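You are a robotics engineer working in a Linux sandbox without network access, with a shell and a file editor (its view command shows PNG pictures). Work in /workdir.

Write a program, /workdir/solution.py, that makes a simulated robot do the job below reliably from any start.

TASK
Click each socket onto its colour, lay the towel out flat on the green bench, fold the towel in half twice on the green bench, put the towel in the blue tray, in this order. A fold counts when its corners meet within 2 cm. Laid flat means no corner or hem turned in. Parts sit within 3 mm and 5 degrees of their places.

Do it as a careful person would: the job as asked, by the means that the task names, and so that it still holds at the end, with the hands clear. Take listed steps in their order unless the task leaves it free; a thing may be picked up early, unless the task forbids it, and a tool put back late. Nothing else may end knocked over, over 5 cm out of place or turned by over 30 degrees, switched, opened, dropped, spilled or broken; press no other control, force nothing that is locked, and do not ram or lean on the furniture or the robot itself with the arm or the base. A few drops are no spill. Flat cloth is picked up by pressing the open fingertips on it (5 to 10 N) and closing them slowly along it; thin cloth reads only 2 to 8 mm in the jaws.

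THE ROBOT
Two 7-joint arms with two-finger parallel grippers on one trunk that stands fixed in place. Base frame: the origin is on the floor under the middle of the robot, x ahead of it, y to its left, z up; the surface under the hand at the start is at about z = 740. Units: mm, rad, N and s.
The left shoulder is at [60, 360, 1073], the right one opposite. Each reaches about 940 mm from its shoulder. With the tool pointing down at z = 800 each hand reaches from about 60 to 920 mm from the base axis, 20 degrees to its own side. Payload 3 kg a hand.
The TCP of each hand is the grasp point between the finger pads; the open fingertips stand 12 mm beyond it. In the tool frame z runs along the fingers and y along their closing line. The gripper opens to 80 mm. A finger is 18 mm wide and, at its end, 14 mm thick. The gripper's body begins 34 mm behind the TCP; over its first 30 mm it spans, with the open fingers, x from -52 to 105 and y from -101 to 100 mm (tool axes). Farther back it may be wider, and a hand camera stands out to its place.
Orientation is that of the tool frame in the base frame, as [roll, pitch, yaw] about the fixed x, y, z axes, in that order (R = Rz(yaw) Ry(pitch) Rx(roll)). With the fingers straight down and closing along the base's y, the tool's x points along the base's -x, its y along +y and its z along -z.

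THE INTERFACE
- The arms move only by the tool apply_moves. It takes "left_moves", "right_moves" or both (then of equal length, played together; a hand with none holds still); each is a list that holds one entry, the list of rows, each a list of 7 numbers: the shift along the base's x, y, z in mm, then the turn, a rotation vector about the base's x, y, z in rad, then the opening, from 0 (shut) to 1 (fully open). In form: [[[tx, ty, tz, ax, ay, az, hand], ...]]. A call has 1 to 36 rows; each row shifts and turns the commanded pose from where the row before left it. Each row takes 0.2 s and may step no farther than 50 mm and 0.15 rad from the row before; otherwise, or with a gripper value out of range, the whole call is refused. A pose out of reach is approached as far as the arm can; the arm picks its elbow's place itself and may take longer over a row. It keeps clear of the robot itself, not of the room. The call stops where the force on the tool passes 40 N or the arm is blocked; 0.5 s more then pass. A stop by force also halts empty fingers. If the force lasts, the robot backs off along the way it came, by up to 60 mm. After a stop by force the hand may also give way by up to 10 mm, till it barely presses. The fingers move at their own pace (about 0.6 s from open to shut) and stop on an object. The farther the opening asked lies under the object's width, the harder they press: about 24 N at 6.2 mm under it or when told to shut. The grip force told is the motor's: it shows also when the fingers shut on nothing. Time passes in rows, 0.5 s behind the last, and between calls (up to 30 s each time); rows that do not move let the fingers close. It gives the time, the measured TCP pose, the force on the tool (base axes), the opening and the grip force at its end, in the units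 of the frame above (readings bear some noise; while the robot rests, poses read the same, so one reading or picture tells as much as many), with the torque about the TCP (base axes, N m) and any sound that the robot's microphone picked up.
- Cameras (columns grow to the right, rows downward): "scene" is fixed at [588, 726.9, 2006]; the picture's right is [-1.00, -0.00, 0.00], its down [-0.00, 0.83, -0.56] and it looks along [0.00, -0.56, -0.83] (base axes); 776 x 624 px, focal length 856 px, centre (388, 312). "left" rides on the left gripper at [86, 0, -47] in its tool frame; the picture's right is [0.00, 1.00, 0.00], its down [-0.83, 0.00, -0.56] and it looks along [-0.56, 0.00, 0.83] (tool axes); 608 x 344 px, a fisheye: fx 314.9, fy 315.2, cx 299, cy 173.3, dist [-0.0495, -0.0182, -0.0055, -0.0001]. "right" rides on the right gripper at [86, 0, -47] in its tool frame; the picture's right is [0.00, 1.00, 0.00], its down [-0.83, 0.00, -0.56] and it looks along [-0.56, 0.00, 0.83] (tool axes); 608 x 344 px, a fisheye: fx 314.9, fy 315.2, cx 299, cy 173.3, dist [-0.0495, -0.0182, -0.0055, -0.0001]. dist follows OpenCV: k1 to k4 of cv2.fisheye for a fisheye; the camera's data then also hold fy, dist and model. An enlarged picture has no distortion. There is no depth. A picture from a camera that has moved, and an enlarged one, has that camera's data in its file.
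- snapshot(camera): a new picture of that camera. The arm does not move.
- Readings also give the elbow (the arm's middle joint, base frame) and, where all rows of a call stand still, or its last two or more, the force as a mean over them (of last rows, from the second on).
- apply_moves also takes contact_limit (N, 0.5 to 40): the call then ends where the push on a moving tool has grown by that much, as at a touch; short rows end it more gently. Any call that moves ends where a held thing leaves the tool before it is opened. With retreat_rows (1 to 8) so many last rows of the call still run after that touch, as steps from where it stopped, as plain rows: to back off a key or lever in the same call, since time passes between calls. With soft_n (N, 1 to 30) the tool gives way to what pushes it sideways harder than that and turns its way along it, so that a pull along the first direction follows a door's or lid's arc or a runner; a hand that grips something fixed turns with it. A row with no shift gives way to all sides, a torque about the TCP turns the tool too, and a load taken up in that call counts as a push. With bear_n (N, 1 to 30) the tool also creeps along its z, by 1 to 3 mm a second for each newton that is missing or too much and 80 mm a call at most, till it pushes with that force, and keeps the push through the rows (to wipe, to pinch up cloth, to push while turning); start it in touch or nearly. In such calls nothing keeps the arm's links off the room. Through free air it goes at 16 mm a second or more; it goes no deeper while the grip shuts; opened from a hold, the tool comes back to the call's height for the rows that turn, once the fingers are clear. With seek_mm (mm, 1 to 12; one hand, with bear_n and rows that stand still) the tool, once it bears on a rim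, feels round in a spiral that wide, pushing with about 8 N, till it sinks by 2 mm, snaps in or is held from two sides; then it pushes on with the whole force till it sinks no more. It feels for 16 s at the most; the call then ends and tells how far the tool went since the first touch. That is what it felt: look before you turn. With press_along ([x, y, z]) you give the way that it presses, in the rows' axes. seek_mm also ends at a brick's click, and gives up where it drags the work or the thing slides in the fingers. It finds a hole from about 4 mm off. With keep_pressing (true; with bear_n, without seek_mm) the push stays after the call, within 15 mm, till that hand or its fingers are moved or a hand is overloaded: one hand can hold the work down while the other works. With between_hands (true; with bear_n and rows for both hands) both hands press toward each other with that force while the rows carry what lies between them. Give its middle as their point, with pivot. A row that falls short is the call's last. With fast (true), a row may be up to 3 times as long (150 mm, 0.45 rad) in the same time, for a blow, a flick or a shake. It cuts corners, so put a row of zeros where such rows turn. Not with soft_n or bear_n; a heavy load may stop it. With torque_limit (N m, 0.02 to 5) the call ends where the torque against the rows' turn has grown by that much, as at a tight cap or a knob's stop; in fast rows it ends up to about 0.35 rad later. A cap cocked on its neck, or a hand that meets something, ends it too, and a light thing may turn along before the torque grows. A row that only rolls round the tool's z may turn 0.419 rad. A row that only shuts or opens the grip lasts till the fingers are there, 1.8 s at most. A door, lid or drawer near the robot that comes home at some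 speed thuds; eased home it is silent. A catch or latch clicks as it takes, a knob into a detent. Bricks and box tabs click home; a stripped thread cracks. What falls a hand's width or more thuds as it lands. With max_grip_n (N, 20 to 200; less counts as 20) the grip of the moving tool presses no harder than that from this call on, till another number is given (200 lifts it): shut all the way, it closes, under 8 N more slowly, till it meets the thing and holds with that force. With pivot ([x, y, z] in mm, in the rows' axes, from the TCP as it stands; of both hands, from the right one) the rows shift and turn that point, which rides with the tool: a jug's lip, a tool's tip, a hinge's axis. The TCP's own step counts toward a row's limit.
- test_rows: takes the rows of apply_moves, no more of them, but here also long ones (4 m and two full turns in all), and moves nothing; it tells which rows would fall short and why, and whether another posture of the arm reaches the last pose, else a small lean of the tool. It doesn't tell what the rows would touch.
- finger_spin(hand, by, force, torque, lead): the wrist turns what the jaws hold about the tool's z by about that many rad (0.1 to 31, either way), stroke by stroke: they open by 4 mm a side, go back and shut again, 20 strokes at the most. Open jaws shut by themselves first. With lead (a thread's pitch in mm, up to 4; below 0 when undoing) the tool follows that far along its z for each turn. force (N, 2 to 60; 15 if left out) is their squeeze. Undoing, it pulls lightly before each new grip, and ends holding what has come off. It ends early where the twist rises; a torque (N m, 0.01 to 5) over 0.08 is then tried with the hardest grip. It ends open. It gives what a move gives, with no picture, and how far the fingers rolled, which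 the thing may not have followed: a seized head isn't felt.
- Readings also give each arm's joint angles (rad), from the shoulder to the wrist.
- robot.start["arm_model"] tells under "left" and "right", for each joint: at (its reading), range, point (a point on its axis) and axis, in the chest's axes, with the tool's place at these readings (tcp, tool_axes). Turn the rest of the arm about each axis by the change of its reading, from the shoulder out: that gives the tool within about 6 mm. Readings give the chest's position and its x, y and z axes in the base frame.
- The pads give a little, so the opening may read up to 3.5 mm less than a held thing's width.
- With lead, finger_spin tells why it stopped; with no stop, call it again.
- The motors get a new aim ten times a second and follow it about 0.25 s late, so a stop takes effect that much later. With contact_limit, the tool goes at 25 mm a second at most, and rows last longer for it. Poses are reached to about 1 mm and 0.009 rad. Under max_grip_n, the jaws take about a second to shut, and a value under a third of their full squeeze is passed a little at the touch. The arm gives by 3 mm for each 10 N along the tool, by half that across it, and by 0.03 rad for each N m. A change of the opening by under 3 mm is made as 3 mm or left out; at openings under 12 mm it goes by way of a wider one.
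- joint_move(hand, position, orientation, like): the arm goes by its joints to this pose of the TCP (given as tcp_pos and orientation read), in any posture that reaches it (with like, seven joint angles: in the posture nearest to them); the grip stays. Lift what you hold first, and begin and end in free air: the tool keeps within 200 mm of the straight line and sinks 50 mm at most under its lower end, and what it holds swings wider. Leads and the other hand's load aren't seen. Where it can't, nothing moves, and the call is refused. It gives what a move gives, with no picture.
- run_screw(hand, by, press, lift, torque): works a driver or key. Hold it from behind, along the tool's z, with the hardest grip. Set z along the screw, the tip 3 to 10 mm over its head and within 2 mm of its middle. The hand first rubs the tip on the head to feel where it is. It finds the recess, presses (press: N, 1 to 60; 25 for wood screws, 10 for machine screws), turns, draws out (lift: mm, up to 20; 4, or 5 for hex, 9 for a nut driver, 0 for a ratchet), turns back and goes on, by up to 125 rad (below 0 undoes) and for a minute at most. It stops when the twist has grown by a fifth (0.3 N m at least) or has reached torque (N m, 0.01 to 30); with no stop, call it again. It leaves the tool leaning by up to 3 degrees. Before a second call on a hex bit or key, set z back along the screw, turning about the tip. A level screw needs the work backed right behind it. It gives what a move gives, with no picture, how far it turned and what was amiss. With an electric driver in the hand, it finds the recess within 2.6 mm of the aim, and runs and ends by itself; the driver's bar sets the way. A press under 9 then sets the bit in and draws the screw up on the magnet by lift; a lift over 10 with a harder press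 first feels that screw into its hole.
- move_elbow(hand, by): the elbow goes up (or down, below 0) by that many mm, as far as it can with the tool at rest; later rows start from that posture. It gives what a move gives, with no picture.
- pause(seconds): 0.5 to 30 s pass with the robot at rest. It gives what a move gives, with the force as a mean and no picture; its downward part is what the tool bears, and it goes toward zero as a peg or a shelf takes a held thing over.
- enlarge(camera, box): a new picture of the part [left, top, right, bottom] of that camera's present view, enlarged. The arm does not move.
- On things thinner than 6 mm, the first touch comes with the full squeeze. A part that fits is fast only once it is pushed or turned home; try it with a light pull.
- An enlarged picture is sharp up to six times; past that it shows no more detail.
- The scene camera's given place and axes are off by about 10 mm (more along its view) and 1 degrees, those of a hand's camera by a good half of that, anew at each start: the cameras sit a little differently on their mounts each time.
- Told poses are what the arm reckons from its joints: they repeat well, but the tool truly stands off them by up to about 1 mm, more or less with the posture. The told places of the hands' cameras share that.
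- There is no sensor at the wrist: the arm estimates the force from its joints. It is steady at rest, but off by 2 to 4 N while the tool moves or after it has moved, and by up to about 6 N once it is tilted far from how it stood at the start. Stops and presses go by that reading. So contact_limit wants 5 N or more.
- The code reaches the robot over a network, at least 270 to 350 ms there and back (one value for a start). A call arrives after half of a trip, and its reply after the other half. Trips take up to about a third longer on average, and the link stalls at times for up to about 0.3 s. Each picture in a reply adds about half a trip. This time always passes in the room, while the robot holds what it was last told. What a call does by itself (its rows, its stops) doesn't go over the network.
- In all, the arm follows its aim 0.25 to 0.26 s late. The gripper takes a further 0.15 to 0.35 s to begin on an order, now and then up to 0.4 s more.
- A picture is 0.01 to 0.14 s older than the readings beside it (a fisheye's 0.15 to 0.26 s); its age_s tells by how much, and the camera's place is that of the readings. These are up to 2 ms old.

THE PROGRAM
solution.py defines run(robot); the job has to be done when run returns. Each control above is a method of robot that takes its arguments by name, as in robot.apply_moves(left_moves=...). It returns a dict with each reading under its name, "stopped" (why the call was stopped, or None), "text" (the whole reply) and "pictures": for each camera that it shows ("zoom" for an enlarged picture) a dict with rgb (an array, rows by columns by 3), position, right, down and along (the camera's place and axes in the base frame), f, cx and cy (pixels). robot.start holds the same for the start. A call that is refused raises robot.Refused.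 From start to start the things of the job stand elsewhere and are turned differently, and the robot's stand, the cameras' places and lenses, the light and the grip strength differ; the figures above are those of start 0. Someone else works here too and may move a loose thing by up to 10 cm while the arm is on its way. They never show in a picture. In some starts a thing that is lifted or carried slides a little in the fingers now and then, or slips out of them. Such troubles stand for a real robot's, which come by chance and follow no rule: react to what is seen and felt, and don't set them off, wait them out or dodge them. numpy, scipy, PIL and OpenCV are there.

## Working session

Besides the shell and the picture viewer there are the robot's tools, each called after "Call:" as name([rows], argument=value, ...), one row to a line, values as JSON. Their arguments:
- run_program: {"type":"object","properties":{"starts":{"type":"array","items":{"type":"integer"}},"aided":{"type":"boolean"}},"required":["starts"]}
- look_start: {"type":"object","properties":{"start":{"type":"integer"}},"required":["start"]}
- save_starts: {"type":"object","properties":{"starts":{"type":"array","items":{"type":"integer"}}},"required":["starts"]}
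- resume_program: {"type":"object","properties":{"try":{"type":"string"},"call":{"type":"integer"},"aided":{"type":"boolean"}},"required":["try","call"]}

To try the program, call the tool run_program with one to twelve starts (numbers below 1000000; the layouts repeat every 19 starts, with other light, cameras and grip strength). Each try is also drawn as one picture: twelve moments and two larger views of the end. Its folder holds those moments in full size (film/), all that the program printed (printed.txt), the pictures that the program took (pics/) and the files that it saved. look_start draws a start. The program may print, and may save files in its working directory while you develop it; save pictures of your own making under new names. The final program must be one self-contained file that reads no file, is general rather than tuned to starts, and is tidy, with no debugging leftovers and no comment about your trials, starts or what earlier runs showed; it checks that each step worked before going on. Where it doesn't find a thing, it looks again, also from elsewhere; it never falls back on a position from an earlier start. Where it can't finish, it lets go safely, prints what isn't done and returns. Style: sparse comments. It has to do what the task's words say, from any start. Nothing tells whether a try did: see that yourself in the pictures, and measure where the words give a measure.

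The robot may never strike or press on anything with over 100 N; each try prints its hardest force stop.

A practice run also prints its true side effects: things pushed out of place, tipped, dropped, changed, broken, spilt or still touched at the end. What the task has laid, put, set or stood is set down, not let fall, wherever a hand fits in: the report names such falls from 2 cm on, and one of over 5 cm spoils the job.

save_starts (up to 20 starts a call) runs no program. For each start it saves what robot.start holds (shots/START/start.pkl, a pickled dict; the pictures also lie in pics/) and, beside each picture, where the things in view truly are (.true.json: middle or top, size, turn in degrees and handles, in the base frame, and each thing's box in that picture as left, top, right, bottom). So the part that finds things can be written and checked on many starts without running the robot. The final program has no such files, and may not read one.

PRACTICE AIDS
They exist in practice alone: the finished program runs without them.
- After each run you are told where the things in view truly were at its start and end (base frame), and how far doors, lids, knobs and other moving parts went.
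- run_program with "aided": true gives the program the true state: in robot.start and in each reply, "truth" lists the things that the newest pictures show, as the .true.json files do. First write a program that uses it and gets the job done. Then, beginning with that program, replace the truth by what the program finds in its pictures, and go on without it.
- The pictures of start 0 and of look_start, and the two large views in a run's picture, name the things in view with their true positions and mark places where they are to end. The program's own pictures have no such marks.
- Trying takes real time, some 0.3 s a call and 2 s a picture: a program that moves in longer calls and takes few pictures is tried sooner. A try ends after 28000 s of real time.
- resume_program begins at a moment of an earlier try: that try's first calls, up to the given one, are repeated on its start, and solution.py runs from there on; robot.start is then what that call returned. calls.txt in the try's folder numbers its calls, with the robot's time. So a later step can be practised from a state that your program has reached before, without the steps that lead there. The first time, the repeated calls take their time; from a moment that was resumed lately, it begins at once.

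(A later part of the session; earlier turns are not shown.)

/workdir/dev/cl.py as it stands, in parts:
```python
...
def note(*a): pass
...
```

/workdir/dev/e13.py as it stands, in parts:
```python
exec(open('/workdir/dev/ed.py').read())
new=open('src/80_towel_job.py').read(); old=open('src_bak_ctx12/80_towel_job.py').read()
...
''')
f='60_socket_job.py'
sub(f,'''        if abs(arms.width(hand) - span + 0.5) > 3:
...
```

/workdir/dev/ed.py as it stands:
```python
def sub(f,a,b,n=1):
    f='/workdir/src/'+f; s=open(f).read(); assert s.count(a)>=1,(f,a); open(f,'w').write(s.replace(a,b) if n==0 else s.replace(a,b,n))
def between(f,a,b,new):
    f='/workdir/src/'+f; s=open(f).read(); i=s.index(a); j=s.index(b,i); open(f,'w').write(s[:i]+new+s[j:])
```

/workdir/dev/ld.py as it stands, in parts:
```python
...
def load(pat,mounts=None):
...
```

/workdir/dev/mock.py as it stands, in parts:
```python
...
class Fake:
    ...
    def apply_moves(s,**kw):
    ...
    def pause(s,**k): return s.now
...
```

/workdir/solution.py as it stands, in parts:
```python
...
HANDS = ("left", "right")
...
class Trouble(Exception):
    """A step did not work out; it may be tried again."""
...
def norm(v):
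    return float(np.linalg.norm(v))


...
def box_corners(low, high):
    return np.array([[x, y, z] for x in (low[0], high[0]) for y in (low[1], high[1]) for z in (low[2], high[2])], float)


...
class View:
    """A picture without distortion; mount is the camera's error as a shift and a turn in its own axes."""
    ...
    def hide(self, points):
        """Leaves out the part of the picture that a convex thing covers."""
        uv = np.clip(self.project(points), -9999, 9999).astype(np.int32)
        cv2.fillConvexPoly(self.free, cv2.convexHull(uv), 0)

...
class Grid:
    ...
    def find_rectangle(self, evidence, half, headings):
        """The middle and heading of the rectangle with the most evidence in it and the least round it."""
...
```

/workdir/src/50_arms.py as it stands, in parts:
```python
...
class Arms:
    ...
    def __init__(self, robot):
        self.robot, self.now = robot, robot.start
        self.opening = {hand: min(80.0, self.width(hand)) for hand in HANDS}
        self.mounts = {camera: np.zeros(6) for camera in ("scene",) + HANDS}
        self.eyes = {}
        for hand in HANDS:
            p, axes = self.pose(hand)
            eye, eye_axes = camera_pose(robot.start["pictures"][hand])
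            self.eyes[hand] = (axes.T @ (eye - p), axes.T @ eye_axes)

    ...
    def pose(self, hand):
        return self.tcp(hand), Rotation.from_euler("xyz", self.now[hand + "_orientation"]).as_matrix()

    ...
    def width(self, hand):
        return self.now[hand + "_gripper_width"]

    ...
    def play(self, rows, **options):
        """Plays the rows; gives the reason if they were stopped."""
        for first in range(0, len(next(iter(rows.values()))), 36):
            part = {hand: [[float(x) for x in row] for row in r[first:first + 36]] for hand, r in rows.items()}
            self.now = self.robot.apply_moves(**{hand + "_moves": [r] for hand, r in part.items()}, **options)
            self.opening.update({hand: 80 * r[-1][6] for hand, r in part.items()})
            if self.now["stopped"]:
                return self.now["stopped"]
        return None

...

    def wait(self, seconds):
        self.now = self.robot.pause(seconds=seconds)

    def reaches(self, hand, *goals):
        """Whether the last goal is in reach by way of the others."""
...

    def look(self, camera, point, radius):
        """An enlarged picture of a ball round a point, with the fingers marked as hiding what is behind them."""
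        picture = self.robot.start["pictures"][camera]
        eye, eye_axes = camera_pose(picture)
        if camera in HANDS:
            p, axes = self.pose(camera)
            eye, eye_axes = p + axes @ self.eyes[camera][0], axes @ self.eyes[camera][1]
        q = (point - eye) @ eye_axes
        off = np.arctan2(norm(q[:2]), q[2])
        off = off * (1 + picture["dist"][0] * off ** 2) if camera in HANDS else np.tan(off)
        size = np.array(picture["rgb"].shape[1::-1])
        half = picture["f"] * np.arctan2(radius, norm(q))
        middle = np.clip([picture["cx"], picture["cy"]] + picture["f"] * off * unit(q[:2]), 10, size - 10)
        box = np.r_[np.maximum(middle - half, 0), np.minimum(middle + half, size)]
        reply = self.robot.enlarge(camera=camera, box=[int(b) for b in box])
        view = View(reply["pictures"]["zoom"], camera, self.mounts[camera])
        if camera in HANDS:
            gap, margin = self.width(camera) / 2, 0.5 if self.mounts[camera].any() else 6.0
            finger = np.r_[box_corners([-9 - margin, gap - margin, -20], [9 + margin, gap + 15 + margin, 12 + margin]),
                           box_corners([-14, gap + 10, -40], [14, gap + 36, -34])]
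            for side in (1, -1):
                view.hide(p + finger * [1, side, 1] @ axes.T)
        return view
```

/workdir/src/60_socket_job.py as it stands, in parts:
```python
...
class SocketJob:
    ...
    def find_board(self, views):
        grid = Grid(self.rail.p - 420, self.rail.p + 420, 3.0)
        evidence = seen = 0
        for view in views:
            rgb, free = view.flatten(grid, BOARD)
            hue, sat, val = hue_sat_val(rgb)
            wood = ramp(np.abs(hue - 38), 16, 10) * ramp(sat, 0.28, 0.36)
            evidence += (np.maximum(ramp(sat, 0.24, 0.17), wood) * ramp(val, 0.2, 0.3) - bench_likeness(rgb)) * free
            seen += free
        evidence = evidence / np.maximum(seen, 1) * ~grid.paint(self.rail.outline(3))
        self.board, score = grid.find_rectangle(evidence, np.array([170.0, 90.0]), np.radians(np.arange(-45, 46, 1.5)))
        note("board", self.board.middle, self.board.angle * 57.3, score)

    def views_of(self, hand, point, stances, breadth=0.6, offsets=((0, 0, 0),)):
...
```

```bash
cd /workdir; cat > dev/e14.py <<'E'
exec(open('/workdir/dev/ed.py').read())
sub('50_arms.py','''    def wait(self, seconds):
        self.now = self.robot.pause(seconds=seconds)

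''','')
sub('50_arms.py','''            self.now = self.robot.apply_moves(**{hand + "_moves": [r] for hand, r in part.items()}, **options)
''','''            try:
                self.now = self.robot.apply_moves(**{hand + "_moves": [r] for hand, r in part.items()}, **options)
            except self.robot.Refused as refused:
                raise Trouble(f"a move was refused: {refused}")
''')
sub('50_arms.py','for camera in ("scene",) + HANDS}','for camera in HANDS}')
between('50_arms.py','    def look(self, camera, point, radius):','        size = np.array(','''    def look(self, hand, point, radius):
        """An enlarged picture of a ball round a point, with the fingers marked as hiding what is behind them."""
        picture = self.robot.start["pictures"][hand]
        p, axes = self.pose(hand)
        q = (point - p - axes @ self.eyes[hand][0]) @ axes @ self.eyes[hand][1]
        off = np.arctan2(norm(q[:2]), q[2])
        off *= 1 + picture["dist"][0] * off ** 2
''')
t=open('src/50_arms.py').read()
i=t.index('        reply = self.robot.enlarge(')
t=t[:i]+'''        reply = self.robot.enlarge(camera=hand, box=[int(b) for b in box])
        view = View(reply["pictures"]["zoom"], hand, self.mounts[hand])
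        gap, margin = self.width(hand) / 2, 0.5 if self.mounts[hand].any() else 6.0
        finger = np.r_[box_corners([-9 - margin, gap - margin, -20], [9 + margin, gap + 15 + margin, 12 + margin]),
                       box_corners([-14, gap + 10, -40], [14, gap + 36, -34])]
        for side in (1, -1):
            view.hide(p + finger * [1, side, 1] @ axes.T)
        return view

'''
open('src/50_arms.py','w').write(t)
sub('60_socket_job.py','''        self.board, score = grid.find_rectangle(evidence, np.array([170.0, 90.0]), np.radians(np.arange(-45, 46, 1.5)))
        note("board", self.board.middle, self.board.angle * 57.3, score)
''','''        self.board, _ = grid.find_rectangle(evidence, np.array([170.0, 90.0]), np.radians(np.arange(-45, 46, 1.5)))
        note("board", self.board.middle, self.board.angle * 57.3)
''')
E
python3 dev/e14.py; grep -n '"scene"\|\.look(' src/*.py | cut -c1-140; python3 dev/fin.py; sed -n '/def look(self, hand/,/return view/p' solution.py; cat > dev/q4.py <<'E'
import pickle,glob,importlib.util,numpy as np
def mod(path,name):
    ns={}; exec(compile(path,name,'exec'),ns); return ns
new=mod(open('solution.py').read(),'new')
old=mod(''.join(open(f).read() for f in sorted(glob.glob('src_bak_ctx13/[0-9]*.py'))),'old')
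s=pickle.load(open(sorted(glob.glob('shots/*/start.pkl'))[0],'rb'))
class R:
    start=s
    class Refused(Exception): pass
    def enlarge(self,camera,box):
        print(camera,box); return {'pictures':{'zoom':s['pictures'][camera]}}
for ns in (old,new):
    A=ns['Arms'](R())
    for h,pt in (('left',[500,250,740.]),('right',[650,-100,760.])): print(A.look(h,np.array(pt),80).free.sum())
E
python3 dev/q4.py
```

```text
src/60_socket_job.py:50:            views = [arms.look(h, at(arms.tcp(h) + [90, 0, 0], BENCH), 300) for h in HANDS]
src/60_socket_job.py:79:            views += [self.arms.look(hand, point + offset, breadth * distance) for offset in offsets]
src/60_socket_job.py:318:        view = self.arms.look(self.hand, socket.middle, 45)
src/60_socket_job.py:330:        view = self.arms.look(self.hand, p + axes @ held.middle, 32)
src/60_socket_job.py:363:            view = arms.look(hand, self.rail.seat(colour) - 15 * at(way(self.rail_yaw()), 0), 75)
src/60_socket_job.py:427:        view = self.arms.look(self.hand, self.on_stud(colour).middle, 70)
src/75_tray.py:21:        return arms.look("right", at(xy, BENCH), radius)
src/80_towel_job.py:102:            views += [arms.look(hand, at(middle, BENCH), radius) for hand in HANDS]
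src/80_towel_job.py:463:        if confirmed or all(towel.still_at(self.arms.look(hand, at(p, CLOTH), 60), p[:2]) for hand, (p, _) in statio
src/80_towel_job.py:574:        rgb, free = self.arms.look("right", spot, 80).flatten(grid, spot[2])
undefined set()
imports unused []
2087 lines; longest 143
    def look(self, hand, point, radius):
        """An enlarged picture of a ball round a point, with the fingers marked as hiding what is behind them."""
        picture = self.robot.start["pictures"][hand]
        p, axes = self.pose(hand)
        q = (point - p - axes @ self.eyes[hand][0]) @ axes @ self.eyes[hand][1]
        off = np.arctan2(norm(q[:2]), q[2])
        off *= 1 + picture["dist"][0] * off ** 2
        size = np.array(picture["rgb"].shape[1::-1])
        half = picture["f"] * np.arctan2(radius, norm(q))
        middle = np.clip([picture["cx"], picture["cy"]] + picture["f"] * off * unit(q[:2]), 10, size - 10)
        box = np.r_[np.maximum(middle - half, 0), np.minimum(middle + half, size)]
        reply = self.robot.enlarge(camera=hand, box=[int(b) for b in box])
        view = View(reply["pictures"]["zoom"], hand, self.mounts[hand])
        gap, margin = self.width(hand) / 2, 0.5 if self.mounts[hand].any() else 6.0
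        finger = np.r_[box_corners([-9 - margin, gap - margin, -20], [9 + margin, gap + 15 + margin, 12 + margin]),
                       box_corners([-14, gap + 10, -40], [14, gap + 36, -34])]
        for side in (1, -1):
            view.hide(p + finger * [1, side, 1] @ axes.T)
        return view
left [179, 20, 327, 168]
178748.0
right [313, 67, 436, 189]
178114.0
left [179, 20, 327, 168]
178748.0
right [313, 67, 436, 189]
178114.0
```

Call:
run_program(starts=[551,552,553,554,555,556,557,558,559,560,561,562])

```text
start 551: the program ran to its end; ended at 696 s after 362 calls; force stops 0; side effects: none; picture: runs/101_start551/film.png
truly, at the start (base frame, mm): socket rail middle [511.0, 109.0, 763.0], turned 93.0 degrees; banded socket middle [442.0, 173.0, 768.0], turned 19.0 degrees; banded socket middle [523.0, 249.0, 768.0], turned -172.0 degrees; banded socket middle [349.0, 233.0, 768.0], turned 80.0 degrees; banded socket middle [554.0, 168.0, 768.0], turned 155.0 degrees; banded socket middle [617.0, 246.0, 768.0], turned 58.0 degrees; banded socket middle [310.0, 221.0, 768.0], turned -10.0 degrees; banded socket middle [373.0, 178.0, 768.0], turned -160.0 degrees; banded socket middle [299.0, 295.0, 754.0], turned -175.0 degrees; towel middle [445.0, -216.0, 759.0], its own corners [[482.0, -239.0, 741.0], [529.0, -127.0, 743.0], [366.0, -178.0, 741.0], [393.0, -355.0, 748.0]], 29% lying open; green bench top [670.0, -160.0, 740.0], turned -90.0 degrees; towel tray top [487.0, -469.0, 744.0], turned -84.0 degrees; socket board middle [467.0, 174.0, 746.0], turned -90.0 degrees; blue tray middle [487.0, -469.0, 755.0], turned -84.0 degrees
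truly, at the end (base frame, mm): socket rail middle [512.0, 110.0, 763.0], turned 93.0 degrees; banded socket middle [655.0, 116.0, 782.0], turned 38.0 degrees; banded socket middle [619.0, 115.0, 782.0], turned -153.0 degrees; banded socket middle [582.0, 113.0, 782.0], turned 100.0 degrees; banded socket middle [544.0, 111.0, 782.0], turned -154.0 degrees; banded socket middle [504.0, 109.0, 782.0], turned 78.0 degrees; banded socket middle [462.0, 107.0, 782.0], turned 9.0 degrees; banded socket middle [418.0, 105.0, 782.0], turned -141.0 degrees; banded socket middle [371.0, 103.0, 782.0], turned 140.0 degrees; towel middle [481.0, -483.0, 749.0], its own corners [[530.0, -371.0, 754.0], [525.0, -368.0, 750.0], [528.0, -367.0, 746.0], [533.0, -367.0, 745.0]], 25% lying open; green bench top [670.0, -160.0, 740.0], turned -90.0 degrees; towel tray top [486.0, -467.0, 744.0], turned -83.0 degrees; blue tray middle [486.0, -467.0, 755.0], turned -83.0 degrees

start 552: the program ran to its end; ended at 1006 s after 502 calls; force stops 0; side effects: none; picture: runs/101_start552/film.png
truly, at the start (base frame, mm): socket rail middle [508.0, 73.0, 763.0], turned 87.0 degrees; banded socket middle [380.0, 153.0, 768.0], turned -46.0 degrees; banded socket middle [473.0, 164.0, 768.0], turned 34.0 degrees; banded socket middle [287.0, 255.0, 749.0], turned 16.0 degrees; banded socket middle [486.0, 235.0, 768.0], turned -100.0 degrees; banded socket middle [599.0, 256.0, 768.0], turned 48.0 degrees; banded socket middle [328.0, 136.0, 768.0], turned -19.0 degrees; banded socket middle [560.0, 173.0, 768.0], turned 158.0 degrees; banded socket middle [427.0, 160.0, 768.0], turned -8.0 degrees; towel middle [481.0, -207.0, 759.0], its own corners [[507.0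, -233.0, 741.0], [554.0, -121.0, 746.0], [446.0, -127.0, 741.0], [407.0, -338.0, 754.0]], 30% lying open; green bench top [670.0, -160.0, 740.0], turned -90.0 degrees; towel tray top [443.0, -479.0, 744.0], turned -102.0 degrees; socket board middle [461.0, 155.0, 746.0], turned -82.0 degrees; blue tray middle [443.0, -479.0, 755.0], turned -102.0 degrees
truly, at the end (base frame, mm): socket rail middle [509.0, 75.0, 763.0], turned 86.0 degrees; banded socket middle [652.0, 65.0, 783.0], turned -29.0 degrees; banded socket middle [616.0, 67.0, 782.0], turned 48.0 degrees; banded socket middle [579.0, 70.0, 782.0], turned 26.0 degrees; banded socket middle [541.0, 72.0, 782.0], turned -87.0 degrees; banded socket middle [501.0, 75.0, 782.0], turned 63.0 degrees; banded socket middle [459.0, 78.0, 782.0], turned -6.0 degrees; banded socket middle [415.0, 81.0, 782.0], turned 45.0 degrees; banded socket middle [368.0, 85.0, 782.0], turned 11.0 degrees; towel middle [425.0, -475.0, 749.0], its own corners [[499.0, -368.0, 745.0], [489.0, -377.0, 762.0], [485.0, -371.0, 753.0], [491.0, -367.0, 749.0]], 25% lying open; green bench top [670.0, -160.0, 740.0], turned -90.0 degrees; towel tray top [442.0, -477.0, 744.0], turned -102.0 degrees; blue tray middle [442.0, -477.0, 755.0], turned -102.0 degrees

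start 553: the program ran to its end; ended at 827 s after 405 calls; force stops 3, the hardest at 40 N; side effects: none; picture: runs/101_start553/film.png
truly, at the start (base frame, mm): socket rail middle [572.0, 67.0, 762.0], turned -97.0 degrees; banded socket middle [508.0, 159.0, 768.0], turned -169.0 degrees; banded socket middle [552.0, 249.0, 768.0], turned 40.0 degrees; banded socket middle [368.0, 245.0, 768.0], turned -154.0 degrees; banded socket middle [513.0, 227.0, 768.0], turned 58.0 degrees; banded socket middle [471.0, 163.0, 768.0], turned -65.0 degrees; banded socket middle [306.0, 188.0, 768.0], turned -114.0 degrees; banded socket middle [423.0, 287.0, 753.0], turned -1.0 degrees; banded socket middle [363.0, 138.0, 768.0], turned 154.0 degrees; towel middle [466.0, -168.0, 760.0], its own corners [[490.0, -194.0, 741.0], [544.0, -95.0, 750.0], [424.0, -86.0, 741.0], [405.0, -312.0, 769.0]], 28% lying open; green bench top [670.0, -160.0, 740.0], turned -90.0 degrees; towel tray top [447.0, -415.0, 744.0], turned -91.0 degrees; blue tray middle [447.0, -415.0, 755.0], turned -91.0 degrees; socket board middle [469.0, 167.0, 746.0], turned -91.0 degrees
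truly, at the end (base frame, mm): socket rail middle [573.0, 63.0, 761.0], turned -96.0 degrees; banded socket middle [430.0, 71.0, 781.0], turned -161.0 degrees; banded socket middle [466.0, 68.0, 781.0], turned 51.0 degrees; banded socket middle [503.0, 65.0, 780.0], turned -144.0 degrees; banded socket middle [541.0, 61.0, 779.0], turned 69.0 degrees; banded socket middle [581.0, 58.0, 779.0], turned -53.0 degrees; banded socket middle [622.0, 54.0, 778.0], turned -103.0 degrees; banded socket middle [666.0, 50.0, 777.0], turned 47.0 degrees; banded socket middle [713.0, 46.0, 776.0], turned 164.0 degrees; towel middle [433.0, -414.0, 748.0], its own corners [[495.0, -307.0, 749.0], [486.0, -304.0, 748.0], [488.0, -304.0, 747.0], [501.0, -304.0, 746.0]], 25% lying open; green bench top [670.0, -160.0, 740.0], turned -90.0 degrees; towel tray top [443.0, -418.0, 744.0], turned -90.0 degrees; blue tray middle [443.0, -418.0, 755.0], turned -90.0 degrees

start 554: the program ran to its end; ended at 938 s after 473 calls; force stops 3, the hardest at 42 N; side effects: none; picture: runs/101_start554/film.png
truly, at the start (base frame, mm): socket rail middle [465.0, 112.0, 763.0], turned -90.0 degrees; banded socket middle [504.0, 254.0, 768.0], turned 75.0 degrees; banded socket middle [570.0, 194.0, 768.0], turned 88.0 degrees; banded socket middle [275.0, 211.0, 749.0], turned 67.0 degrees; banded socket middle [442.0, 228.0, 768.0], turned -1.0 degrees; banded socket middle [480.0, 220.0, 768.0], turned -88.0 degrees; banded socket middle [409.0, 185.0, 768.0], turned -11.0 degrees; banded socket middle [311.0, 254.0, 768.0], turned -117.0 degrees; banded socket middle [373.0, 244.0, 768.0], turned 21.0 degrees; towel middle [434.0, -137.0, 765.0], its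 own corners [[455.0, -172.0, 741.0], [519.0, -80.0, 745.0], [405.0, -53.0, 741.0], [366.0, -242.0, 741.0]], 21% lying open; green bench top [670.0, -160.0, 740.0], turned -90.0 degrees; towel tray top [505.0, -515.0, 744.0], turned -94.0 degrees; socket board middle [465.0, 170.0, 746.0], turned -90.0 degrees
truly, at the end (base frame, mm): socket rail middle [466.0, 114.0, 763.0], turned -90.0 degrees; banded socket middle [323.0, 114.0, 782.0], turned 91.0 degrees; banded socket middle [360.0, 114.0, 782.0], turned 106.0 degrees; banded socket middle [396.0, 114.0, 782.0], turned -179.0 degrees; banded socket middle [434.0, 114.0, 782.0], turned 16.0 degrees; banded socket middle [475.0, 114.0, 782.0], turned -88.0 degrees; banded socket middle [516.0, 114.0, 782.0], turned 6.0 degrees; banded socket middle [560.0, 113.0, 782.0], turned -102.0 degrees; banded socket middle [607.0, 113.0, 782.0], turned 37.0 degrees; towel middle [498.0, -536.0, 748.0], its own corners [[574.0, -441.0, 758.0], [572.0, -438.0, 757.0], [573.0, -437.0, 746.0], [581.0, -439.0, 745.0]], 26% lying open; green bench top [670.0, -160.0, 740.0], turned -90.0 degrees; towel tray top [506.0, -513.0, 744.0], turned -95.0 degrees; blue tray middle [506.0, -513.0, 755.0], turned -95.0 degrees

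start 555: the program ran to its end; ended at 697 s after 362 calls; force stops 0; side effects: none; picture: runs/101_start555/film.png
truly, at the start (base frame, mm): socket rail middle [570.0, 243.0, 763.0], turned -87.0 degrees; banded socket middle [532.0, 304.0, 768.0], turned 173.0 degrees; banded socket middle [628.0, 430.0, 748.0], turned 1.0 degrees; banded socket middle [425.0, 311.0, 768.0], turned -70.0 degrees; banded socket middle [447.0, 351.0, 768.0], turned -159.0 degrees; banded socket middle [721.0, 376.0, 768.0], turned -176.0 degrees; banded socket middle [406.0, 359.0, 768.0], turned -88.0 degrees; banded socket middle [606.0, 336.0, 768.0], turned -67.0 degrees; banded socket middle [547.0, 383.0, 768.0], turned 80.0 degrees; towel middle [607.0, -27.0, 760.0], its own corners [[644.0, -54.0, 741.0], [656.0, 58.0, 755.0], [557.0, 35.0, 741.0], [592.0, -167.0, 741.0]], 25% lying open; green bench top [770.0, -10.0, 740.0], turned -90.0 degrees; towel tray top [612.0, -366.0, 744.0], turned -97.0 degrees; socket board middle [566.0, 301.0, 746.0], turned -87.0 degrees
truly, at the end (base frame, mm): socket rail middle [570.0, 243.0, 763.0], turned -87.0 degrees; banded socket middle [428.0, 235.0, 782.0], turned -161.0 degrees; banded socket middle [464.0, 237.0, 782.0], turned 124.0 degrees; banded socket middle [500.0, 239.0, 782.0], turned -50.0 degrees; banded socket middle [538.0, 241.0, 782.0], turned -139.0 degrees; banded socket middle [578.0, 243.0, 782.0], turned -160.0 degrees; banded socket middle [620.0, 246.0, 782.0], turned -71.0 degrees; banded socket middle [664.0, 248.0, 782.0], turned -47.0 degrees; banded socket middle [711.0, 251.0, 782.0], turned 100.0 degrees; towel middle [600.0, -380.0, 748.0], its own corners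 [[669.0, -278.0, 747.0], [669.0, -276.0, 749.0], [672.0, -281.0, 755.0], [676.0, -278.0, 746.0]], 26% lying open; green bench top [770.0, -10.0, 740.0], turned -90.0 degrees; towel tray top [611.0, -366.0, 744.0], turned -97.0 degrees; blue tray middle [611.0, -366.0, 755.0], turned -97.0 degrees; socket board middle [567.0, 301.0, 746.0], turned -87.0 degrees

start 556: the program ran to its end; ended at 1356 s after 619 calls; force stops 0; side effects: none; picture: runs/101_start556/film.png
truly, at the start (base frame, mm): socket rail middle [563.0, 154.0, 763.0], turned -88.0 degrees; banded socket middle [596.0, 278.0, 768.0], turned 176.0 degrees; banded socket middle [690.0, 291.0, 768.0], turned -16.0 degrees; banded socket middle [503.0, 270.0, 768.0], turned 81.0 degrees; banded socket middle [467.0, 295.0, 768.0], turned 74.0 degrees; banded socket middle [700.0, 237.0, 768.0], turned -88.0 degrees; banded socket middle [634.0, 303.0, 768.0], turned 150.0 degrees; banded socket middle [543.0, 342.0, 753.0], turned 11.0 degrees; banded socket middle [407.0, 219.0, 768.0], turned 136.0 degrees; towel middle [517.0, -169.0, 763.0], its own corners [[542.0, -186.0, 741.0], [588.0, -84.0, 743.0], [474.0, -122.0, 741.0], [471.0, -293.0, 741.0]], 22% lying open; green bench top [770.0, -110.0, 740.0], turned -90.0 degrees; towel tray top [606.0, -496.0, 744.0], turned -111.0 degrees; socket board middle [561.0, 212.0, 746.0], turned -88.0 degrees
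truly, at the end (base frame, mm): socket rail middle [565.0, 154.0, 763.0], turned -88.0 degrees; banded socket middle [422.0, 148.0, 782.0], turned -162.0 degrees; banded socket middle [458.0, 150.0, 782.0], turned 4.0 degrees; banded socket middle [495.0, 151.0, 782.0], turned 99.0 degrees; banded socket middle [533.0, 153.0, 782.0], turned 93.0 degrees; banded socket middle [573.0, 154.0, 782.0], turned -69.0 degrees; banded socket middle [615.0, 156.0, 782.0], turned 167.0 degrees; banded socket middle [659.0, 158.0, 782.0], turned 94.0 degrees; banded socket middle [705.0, 160.0, 782.0], turned 155.0 degrees; towel middle [598.0, -499.0, 752.0], its own corners [[688.0, -419.0, 747.0], [683.0, -412.0, 753.0], [687.0, -414.0, 754.0], [694.0, -428.0, 745.0]], 24% lying open; green bench top [770.0, -110.0, 740.0], turned -90.0 degrees; towel tray top [605.0, -492.0, 744.0], turned -111.0 degrees; blue tray middle [605.0, -492.0, 755.0], turned -111.0 degrees

start 557: the program ran to its end; ended at 814 s after 399 calls; force stops 0; side effects: none; picture: runs/101_start557/film.png
truly, at the start (base frame, mm): socket rail middle [539.0, 119.0, 760.0], turned 92.0 degrees; banded socket middle [453.0, 232.0, 768.0], turned -76.0 degrees; banded socket middle [642.0, 242.0, 768.0], turned -127.0 degrees; banded socket middle [362.0, 258.0, 768.0], turned -24.0 degrees; banded socket middle [535.0, 288.0, 768.0], turned -90.0 degrees; banded socket middle [594.0, 240.0, 768.0], turned -142.0 degrees; banded socket middle [412.0, 258.0, 768.0], turned 71.0 degrees; banded socket middle [542.0, 236.0, 768.0], turned 123.0 degrees; banded socket middle [665.0, 353.0, 754.0], turned -168.0 degrees; towel middle [516.0, -119.0, 760.0], its own corners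 [[540.0, -144.0, 741.0], [595.0, -44.0, 749.0], [485.0, -45.0, 741.0], [437.0, -253.0, 742.0]], 27% lying open; green bench top [720.0, -110.0, 740.0], turned -90.0 degrees; towel tray top [485.0, -439.0, 744.0], turned -94.0 degrees; socket board middle [515.0, 220.0, 746.0], turned -90.0 degrees; blue tray middle [485.0, -439.0, 755.0], turned -94.0 degrees
truly, at the end (base frame, mm): socket rail middle [540.0, 115.0, 759.0], turned 90.0 degrees; banded socket middle [683.0, 110.0, 776.0], turned -50.0 degrees; banded socket middle [647.0, 110.0, 777.0], turned -111.0 degrees; banded socket middle [610.0, 110.0, 776.0], turned -8.0 degrees; banded socket middle [572.0, 110.0, 776.0], turned -71.0 degrees; banded socket middle [532.0, 109.0, 776.0], turned -126.0 degrees; banded socket middle [490.0, 109.0, 777.0], turned 87.0 degrees; banded socket middle [446.0, 109.0, 777.0], turned 141.0 degrees; banded socket middle [399.0, 109.0, 776.0], turned -149.0 degrees; towel middle [472.0, -445.0, 748.0], its own corners [[536.0, -337.0, 747.0], [537.0, -337.0, 749.0], [542.0, -341.0, 750.0], [545.0, -345.0, 745.0]], 26% lying open; green bench top [720.0, -110.0, 740.0], turned -90.0 degrees; towel tray top [481.0, -436.0, 744.0], turned -93.0 degrees; blue tray middle [481.0, -436.0, 755.0], turned -93.0 degrees

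start 558: the program ran to its end; ended at 772 s after 392 calls; force stops 0; side effects: none; picture: runs/101_start558/film.png
truly, at the start (base frame, mm): socket rail middle [557.0, 156.0, 763.0], turned -97.0 degrees; banded socket middle [556.0, 210.0, 768.0], turned 107.0 degrees; banded socket middle [682.0, 209.0, 768.0], turned -20.0 degrees; banded socket middle [636.0, 276.0, 768.0], turned 40.0 degrees; banded socket middle [676.0, 288.0, 768.0], turned -67.0 degrees; banded socket middle [722.0, 249.0, 768.0], turned -139.0 degrees; banded socket middle [627.0, 209.0, 768.0], turned -10.0 degrees; banded socket middle [399.0, 252.0, 768.0], turned -150.0 degrees; banded socket middle [548.0, 289.0, 768.0], turned 127.0 degrees; towel middle [534.0, -50.0, 761.0], its own corners [[547.0, -87.0, 741.0], [635.0, -7.0, 742.0], [557.0, 22.0, 741.0], [451.0, -161.0, 743.0]], 21% lying open; green bench top [770.0, -110.0, 740.0], turned -90.0 degrees; towel tray top [578.0, -475.0, 744.0], turned -117.0 degrees; socket board middle [564.0, 214.0, 746.0], turned -97.0 degrees; blue tray middle [578.0, -475.0, 755.0], turned -117.0 degrees
truly, at the end (base frame, mm): socket rail middle [558.0, 156.0, 763.0], turned -97.0 degrees; banded socket middle [416.0, 174.0, 782.0], turned 163.0 degrees; banded socket middle [452.0, 169.0, 782.0], turned -13.0 degrees; banded socket middle [489.0, 165.0, 782.0], turned 50.0 degrees; banded socket middle [526.0, 160.0, 782.0], turned -57.0 degrees; banded socket middle [566.0, 155.0, 782.0], turned -129.0 degrees; banded socket middle [608.0, 149.0, 782.0], turned 24.0 degrees; banded socket middle [651.0, 144.0, 782.0], turned -140.0 degrees; banded socket middle [698.0, 138.0, 782.0], turned 136.0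 degrees; towel middle [563.0, -485.0, 749.0], its own corners [[664.0, -417.0, 750.0], [661.0, -412.0, 749.0], [666.0, -416.0, 747.0], [671.0, -417.0, 745.0]], 25% lying open; green bench top [770.0, -110.0, 740.0], turned -90.0 degrees; towel tray top [578.0, -474.0, 744.0], turned -117.0 degrees; blue tray middle [578.0, -474.0, 755.0], turned -117.0 degrees

start 559: the program ran to its end; ended at 716 s after 434 calls; force stops 0; side effects: none; picture: runs/101_start559/film.png
truly, at the start (base frame, mm): socket rail middle [530.0, 171.0, 763.0], turned -86.0 degrees; banded socket middle [654.0, 311.0, 768.0], turned -67.0 degrees; banded socket middle [584.0, 243.0, 768.0], turned -169.0 degrees; banded socket middle [455.0, 341.0, 749.0], turned 173.0 degrees; banded socket middle [523.0, 311.0, 768.0], turned 80.0 degrees; banded socket middle [414.0, 241.0, 768.0], turned -178.0 degrees; banded socket middle [468.0, 245.0, 768.0], turned -106.0 degrees; banded socket middle [537.0, 247.0, 768.0], turned -105.0 degrees; banded socket middle [363.0, 229.0, 768.0], turned 33.0 degrees; towel middle [508.0, -52.0, 761.0], its own corners [[525.0, -86.0, 741.0], [611.0, -30.0, 751.0], [531.0, 43.0, 741.0], [410.0, -160.0, 741.0]], 25% lying open; green bench top [720.0, -110.0, 740.0], turned -90.0 degrees; towel tray top [496.0, -450.0, 744.0], turned -96.0 degrees; socket board middle [526.0, 229.0, 746.0], turned -86.0 degrees; blue tray middle [496.0, -450.0, 755.0], turned -96.0 degrees
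truly, at the end (base frame, mm): socket rail middle [531.0, 170.0, 763.0], turned -86.0 degrees; banded socket middle [388.0, 160.0, 782.0], turned -47.0 degrees; banded socket middle [465.0, 215.0, 760.0], turned -128.0 degrees; banded socket middle [461.0, 165.0, 782.0], turned -16.0 degrees; banded socket middle [499.0, 167.0, 782.0], turned 103.0 degrees; banded socket middle [539.0, 170.0, 782.0], turned -160.0 degrees; banded socket middle [580.0, 173.0, 782.0], turned -86.0 degrees; banded socket middle [624.0, 176.0, 782.0], turned -84.0 degrees; banded socket middle [671.0, 180.0, 782.0], turned 54.0 degrees; towel middle [508.0, -52.0, 761.0], its own corners [[525.0, -86.0, 741.0], [611.0, -30.0, 751.0], [531.0, 43.0, 741.0], [410.0, -160.0, 741.0]], 25% lying open; green bench top [720.0, -110.0, 740.0], turned -90.0 degrees; towel tray top [496.0, -450.0, 744.0], turned -96.0 degrees; blue tray middle [496.0, -450.0, 755.0], turned -96.0 degrees
Not done: the sockets (sockets not clicked on: red) and the towel.

start 560: the program ran to its end; ended at 884 s after 445 calls; force stops 1, the hardest at 40 N; side effects: none; picture: runs/101_start560/film.png
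truly, at the start (base frame, mm): socket rail middle [515.0, 162.0, 763.0], turned -90.0 degrees; banded socket middle [601.0, 255.0, 768.0], turned -66.0 degrees; banded socket middle [554.0, 277.0, 768.0], turned -36.0 degrees; banded socket middle [400.0, 320.0, 756.0], turned -65.0 degrees; banded socket middle [564.0, 229.0, 768.0], turned 78.0 degrees; banded socket middle [351.0, 224.0, 768.0], turned -71.0 degrees; banded socket middle [345.0, 343.0, 752.0], turned 11.0 degrees; banded socket middle [349.0, 269.0, 768.0], turned -40.0 degrees; banded socket middle [439.0, 229.0, 768.0], turned 147.0 degrees; towel middle [526.0, -78.0, 761.0], its own corners [[551.0, -105.0, 741.0], [603.0, -1.0, 745.0], [491.0, -9.0, 741.0], [490.0, -201.0, 741.0]], 22% lying open; green bench top [720.0, -110.0, 740.0], turned -90.0 degrees; towel tray top [498.0, -428.0, 744.0], turned -95.0 degrees; socket board middle [515.0, 220.0, 746.0], turned -90.0 degrees; blue tray middle [498.0, -428.0, 755.0], turned -95.0 degrees
truly, at the end (base frame, mm): socket rail middle [516.0, 162.0, 763.0], turned -90.0 degrees; banded socket middle [373.0, 162.0, 782.0], turned -50.0 degrees; banded socket middle [409.0, 162.0, 782.0], turned -19.0 degrees; banded socket middle [446.0, 162.0, 782.0], turned -48.0 degrees; banded socket middle [484.0, 162.0, 782.0], turned 94.0 degrees; banded socket middle [524.0, 162.0, 782.0], turned -19.0 degrees; banded socket middle [566.0, 162.0, 782.0], turned 91.0 degrees; banded socket middle [610.0, 162.0, 782.0], turned -8.0 degrees; banded socket middle [657.0, 162.0, 782.0], turned 165.0 degrees; towel middle [489.0, -438.0, 752.0], its own corners [[567.0, -343.0, 746.0], [565.0, -342.0, 750.0], [563.0, -342.0, 749.0], [563.0, -344.0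, 747.0]], 22% lying open; green bench top [720.0, -110.0, 740.0], turned -90.0 degrees; towel tray top [498.0, -428.0, 744.0], turned -95.0 degrees; blue tray middle [498.0, -428.0, 755.0], turned -95.0 degrees

start 561: the program ran to its end; ended at 2003 s after 854 calls; force stops 2, the hardest at 40 N; side effects: none; picture: runs/101_start561/film.png
truly, at the start (base frame, mm): socket rail middle [585.0, 119.0, 762.0], turned 104.0 degrees; banded socket middle [357.0, 291.0, 768.0], turned -106.0 degrees; banded socket middle [536.0, 331.0, 748.0], turned 3.0 degrees; banded socket middle [334.0, 171.0, 768.0], turned 68.0 degrees; banded socket middle [480.0, 212.0, 768.0], turned 19.0 degrees; banded socket middle [460.0, 274.0, 768.0], turned -36.0 degrees; banded socket middle [376.0, 211.0, 768.0], turned 78.0 degrees; banded socket middle [518.0, 234.0, 768.0], turned -89.0 degrees; banded socket middle [397.0, 279.0, 768.0], turned -89.0 degrees; towel middle [466.0, -118.0, 761.0], its own corners [[490.0, -144.0, 741.0], [544.0, -45.0, 749.0], [430.0, -41.0, 741.0], [397.0, -254.0, 758.0]], 28% lying open; green bench top [670.0, -110.0, 740.0], turned -90.0 degrees; towel tray top [431.0, -357.0, 744.0], turned -87.0 degrees; socket board middle [458.0, 212.0, 746.0], turned -89.0 degrees
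truly, at the end (base frame, mm): socket rail middle [588.0, 128.0, 763.0], turned 92.0 degrees; banded socket middle [731.0, 132.0, 783.0], turned -86.0 degrees; banded socket middle [695.0, 132.0, 782.0], turned -176.0 degrees; banded socket middle [658.0, 130.0, 782.0], turned 91.0 degrees; banded socket middle [620.0, 129.0, 782.0], turned 37.0 degrees; banded socket middle [580.0, 128.0, 782.0], turned -13.0 degrees; banded socket middle [538.0, 127.0, 782.0], turned 98.0 degrees; banded socket middle [494.0, 125.0, 782.0], turned -72.0 degrees; banded socket middle [446.0, 124.0, 783.0], turned -74.0 degrees; towel middle [556.0, -156.0, 747.0], its own corners [[733.0, -299.0, 744.0], [739.0, -16.0, 741.0], [369.0, -1.0, 741.0], [393.0, -187.0, 741.0]], 67% lying open; green bench top [670.0, -110.0, 740.0], turned -90.0 degrees; towel tray top [429.0, -357.0, 744.0], turned -87.0 degrees; blue tray middle [429.0, -357.0, 755.0], turned -87.0 degrees
Not done: the towel (the towel would not lie flat).

start 562: the program ran to its end; ended at 954 s after 452 calls; force stops 1, the hardest at 40 N; side effects: none; picture: runs/101_start562/film.png
truly, at the start (base frame, mm): socket rail middle [587.0, 112.0, 763.0], turned -95.0 degrees; banded socket middle [359.0, 159.0, 768.0], turned 157.0 degrees; banded socket middle [582.0, 246.0, 768.0], turned -52.0 degrees; banded socket middle [602.0, 299.0, 749.0], turned 2.0 degrees; banded socket middle [670.0, 240.0, 768.0], turned 39.0 degrees; banded socket middle [437.0, 179.0, 768.0], turned -89.0 degrees; banded socket middle [383.0, 92.0, 768.0], turned 4.0 degrees; banded socket middle [522.0, 301.0, 753.0], turned 1.0 degrees; banded socket middle [422.0, 245.0, 768.0], turned 36.0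 degrees; towel middle [523.0, -182.0, 760.0], its own corners [[551.0, -214.0, 741.0], [598.0, -88.0, 745.0], [502.0, -104.0, 741.0], [431.0, -320.0, 743.0]], 31% lying open; green bench top [720.0, -160.0, 740.0], turned -90.0 degrees; towel tray top [461.0, -510.0, 744.0], turned -89.0 degrees; socket board middle [525.0, 172.0, 746.0], turned -87.0 degrees; blue tray middle [461.0, -510.0, 755.0], turned -89.0 degrees
truly, at the end (base frame, mm): socket rail middle [588.0, 111.0, 763.0], turned -95.0 degrees; banded socket middle [446.0, 124.0, 782.0], turned -165.0 degrees; banded socket middle [482.0, 121.0, 782.0], turned -41.0 degrees; banded socket middle [519.0, 118.0, 782.0], turned 118.0 degrees; banded socket middle [557.0, 114.0, 782.0], turned 51.0 degrees; banded socket middle [596.0, 111.0, 782.0], turned -42.0 degrees; banded socket middle [638.0, 107.0, 782.0], turned 10.0 degrees; banded socket middle [682.0, 103.0, 782.0], turned 27.0 degrees; banded socket middle [729.0, 99.0, 782.0], turned 48.0 degrees; towel middle [456.0, -509.0, 748.0], its own corners [[525.0, -409.0, 750.0], [518.0, -399.0, 749.0], [517.0, -400.0, 747.0], [529.0, -405.0, 745.0]], 26% lying open; green bench top [720.0, -160.0, 740.0], turned -90.0 degrees; towel tray top [460.0, -511.0, 744.0], turned -89.0 degrees; blue tray middle [460.0, -511.0, 755.0], turned -89.0 degrees
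```

```bash
cd /workdir; cp solution.py dev/final_101.py; ls runs/101_start559 runs/101_start561 | head -30; ls runs/101_start559/pics | wc -l; tail -60 runs/101_start559/calls.txt | cut -c1-220
```

```text
runs/101_start559:
calls.txt
film
film.png
pics
printed.txt
solution.py

runs/101_start561:
calls.txt
film
film.png
pics
printed.txt
solution.py
352
375 617.0 s apply_moves
376 618.1 s apply_moves
377 621.8 s apply_moves
378 622.2 s enlarge
379 622.9 s enlarge
380 625.6 s apply_moves
381 626.0 s enlarge
382 626.6 s enlarge
383 629.2 s apply_moves
384 629.6 s enlarge
385 630.2 s enlarge
386 635.2 s apply_moves
387 636.8 s apply_moves
388 637.9 s apply_moves
389 641.6 s apply_moves
390 642.0 s enlarge
391 642.5 s enlarge
392 645.2 s apply_moves
393 645.5 s enlarge
394 646.1 s enlarge
395 648.8 s apply_moves
396 649.1 s enlarge
397 649.7 s enlarge
398 654.7 s apply_moves
399 656.2 s apply_moves
400 657.2 s apply_moves
401 660.9 s apply_moves
402 661.3 s enlarge
403 661.9 s enlarge
404 664.6 s apply_moves
405 664.9 s enlarge
406 665.5 s enlarge
407 668.2 s apply_moves
408 668.6 s enlarge
409 669.2 s enlarge
410 674.2 s apply_moves
411 675.7 s apply_moves
412 676.8 s apply_moves
413 680.5 s apply_moves
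414 680.9 s enlarge
415 681.4 s enlarge
416 684.1 s apply_moves
417 684.5 s enlarge
418 685.1 s enlarge
419 687.7 s apply_moves
420 688.2 s enlarge
421 688.7 s enlarge
422 693.5 s apply_moves
423 695.0 s apply_moves
424 696.1 s apply_moves
425 699.8 s apply_moves
426 700.2 s enlarge
427 700.7 s enlarge
428 703.4 s apply_moves
429 703.8 s enlarge
430 704.4 s enlarge
431 707.0 s apply_moves
432 707.4 s enlarge
433 708.0 s enlarge
434 716.0 s apply_moves
```

View /workdir/runs/101_start561/film.png

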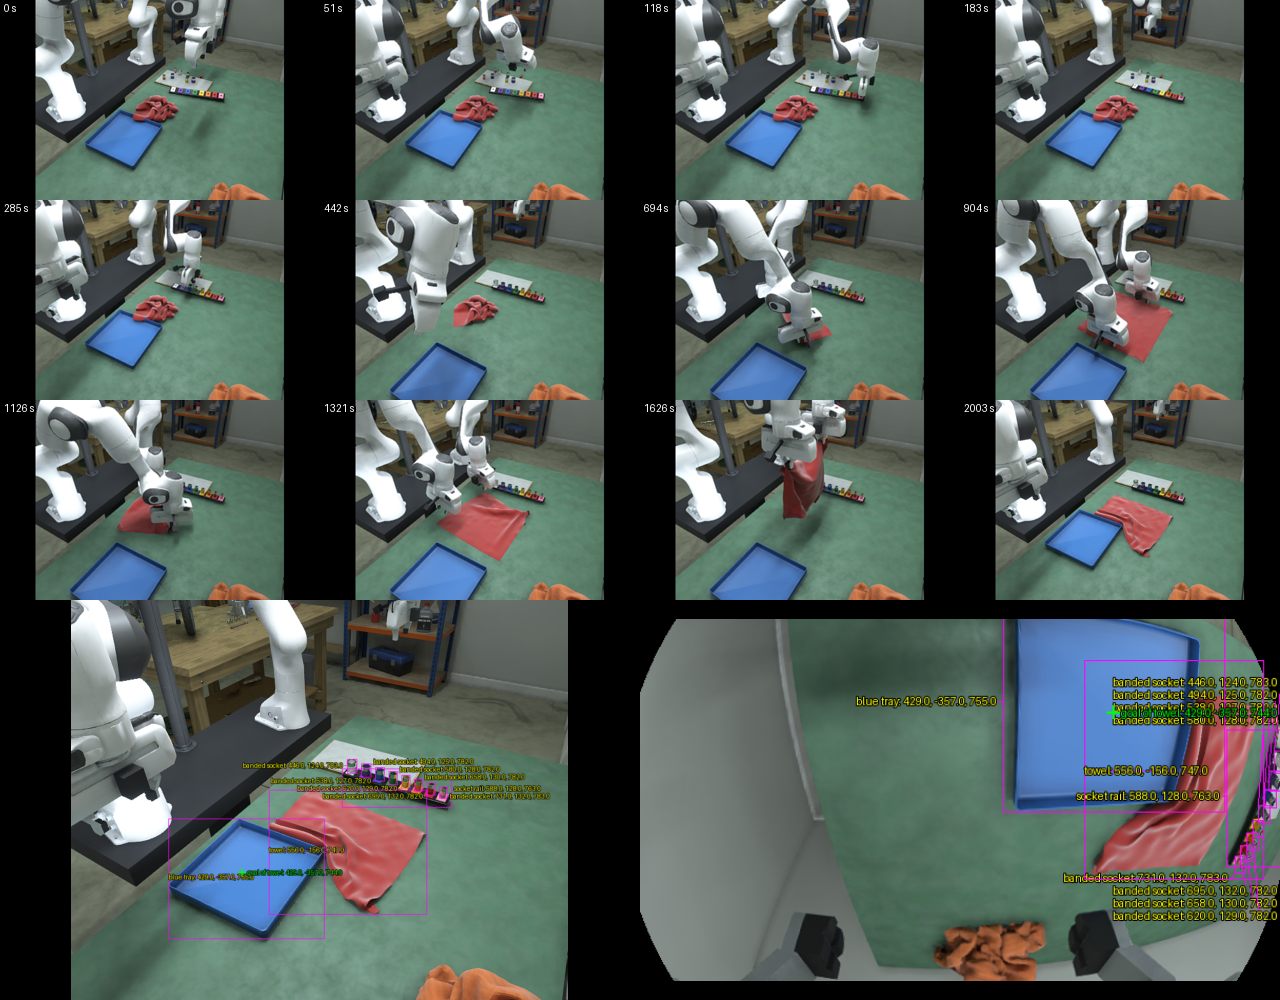

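```bash
cd /workdir; for s in 551 552 553 554 555 556 557 558 559 560 561 562; do d=runs/101_start$s; echo $s $(ls -t --time-style=+%H:%M:%S -l $d/pics | sed -n 2p | awk '{print $6}') $(ls -tr --time-style=+%H:%M:%S -l $d/pics | sed -n 2p | awk '{print $6}') $(stat -c %y $d/film.png | cut -c12-19); done; ls runs/101_start559/pics | tail -14; cat runs/101_start559/pics/$(ls runs/101_start559/pics | grep json | tail -1); nproc; uptime
python3 - <<'E'
import glob,cv2,numpy as np
fs=sorted(f for f in glob.glob('/workdir/runs/101_start559/pics/*') if not f.endswith('json'))[-6:]
ims=[cv2.resize(cv2.imread(f),(480,480)) for f in fs]
cv2.imwrite('/workdir/dev/v.png',np.vstack([np.hstack(ims[:3]),np.hstack(ims[3:])]))
E
```

```text
551 00:00:00 00:00:00 00:00:00
552 00:00:00 00:00:00 00:00:00
553 00:00:00 00:00:00 00:00:00
554 00:00:00 00:00:00 00:00:00
555 00:00:00 00:00:00 00:00:00
556 00:00:00 00:00:00 00:00:00
557 00:00:00 00:00:00 00:00:00
558 00:00:00 00:00:00 00:00:00
559 00:00:00 00:00:00 00:00:00
560 00:00:00 00:00:00 00:00:00
561 00:00:00 00:00:00 00:00:00
562 00:00:00 00:00:00 00:00:00
469_zoom.json
469_zoom.png
475_zoom.json
475_zoom.png
476_zoom.json
476_zoom.png
478_zoom.json
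478_zoom.png
479_zoom.json
479_zoom.png
481_zoom.json
481_zoom.png
482_zoom.json
482_zoom.png
{"position": [526.1, 419.8, 1051.0], "right": [1.0, 0.0033, 0.0], "down": [0.0029, -0.8546, 0.5193], "along": [0.0017, -0.5193, -0.8546], "f": 501.0, "cx": 86.4, "cy": 306.1, "age_s": 0.236}2
 02:33:47 up 22:52,  0 users,  load average: 0.09, 0.05, 0.01
```

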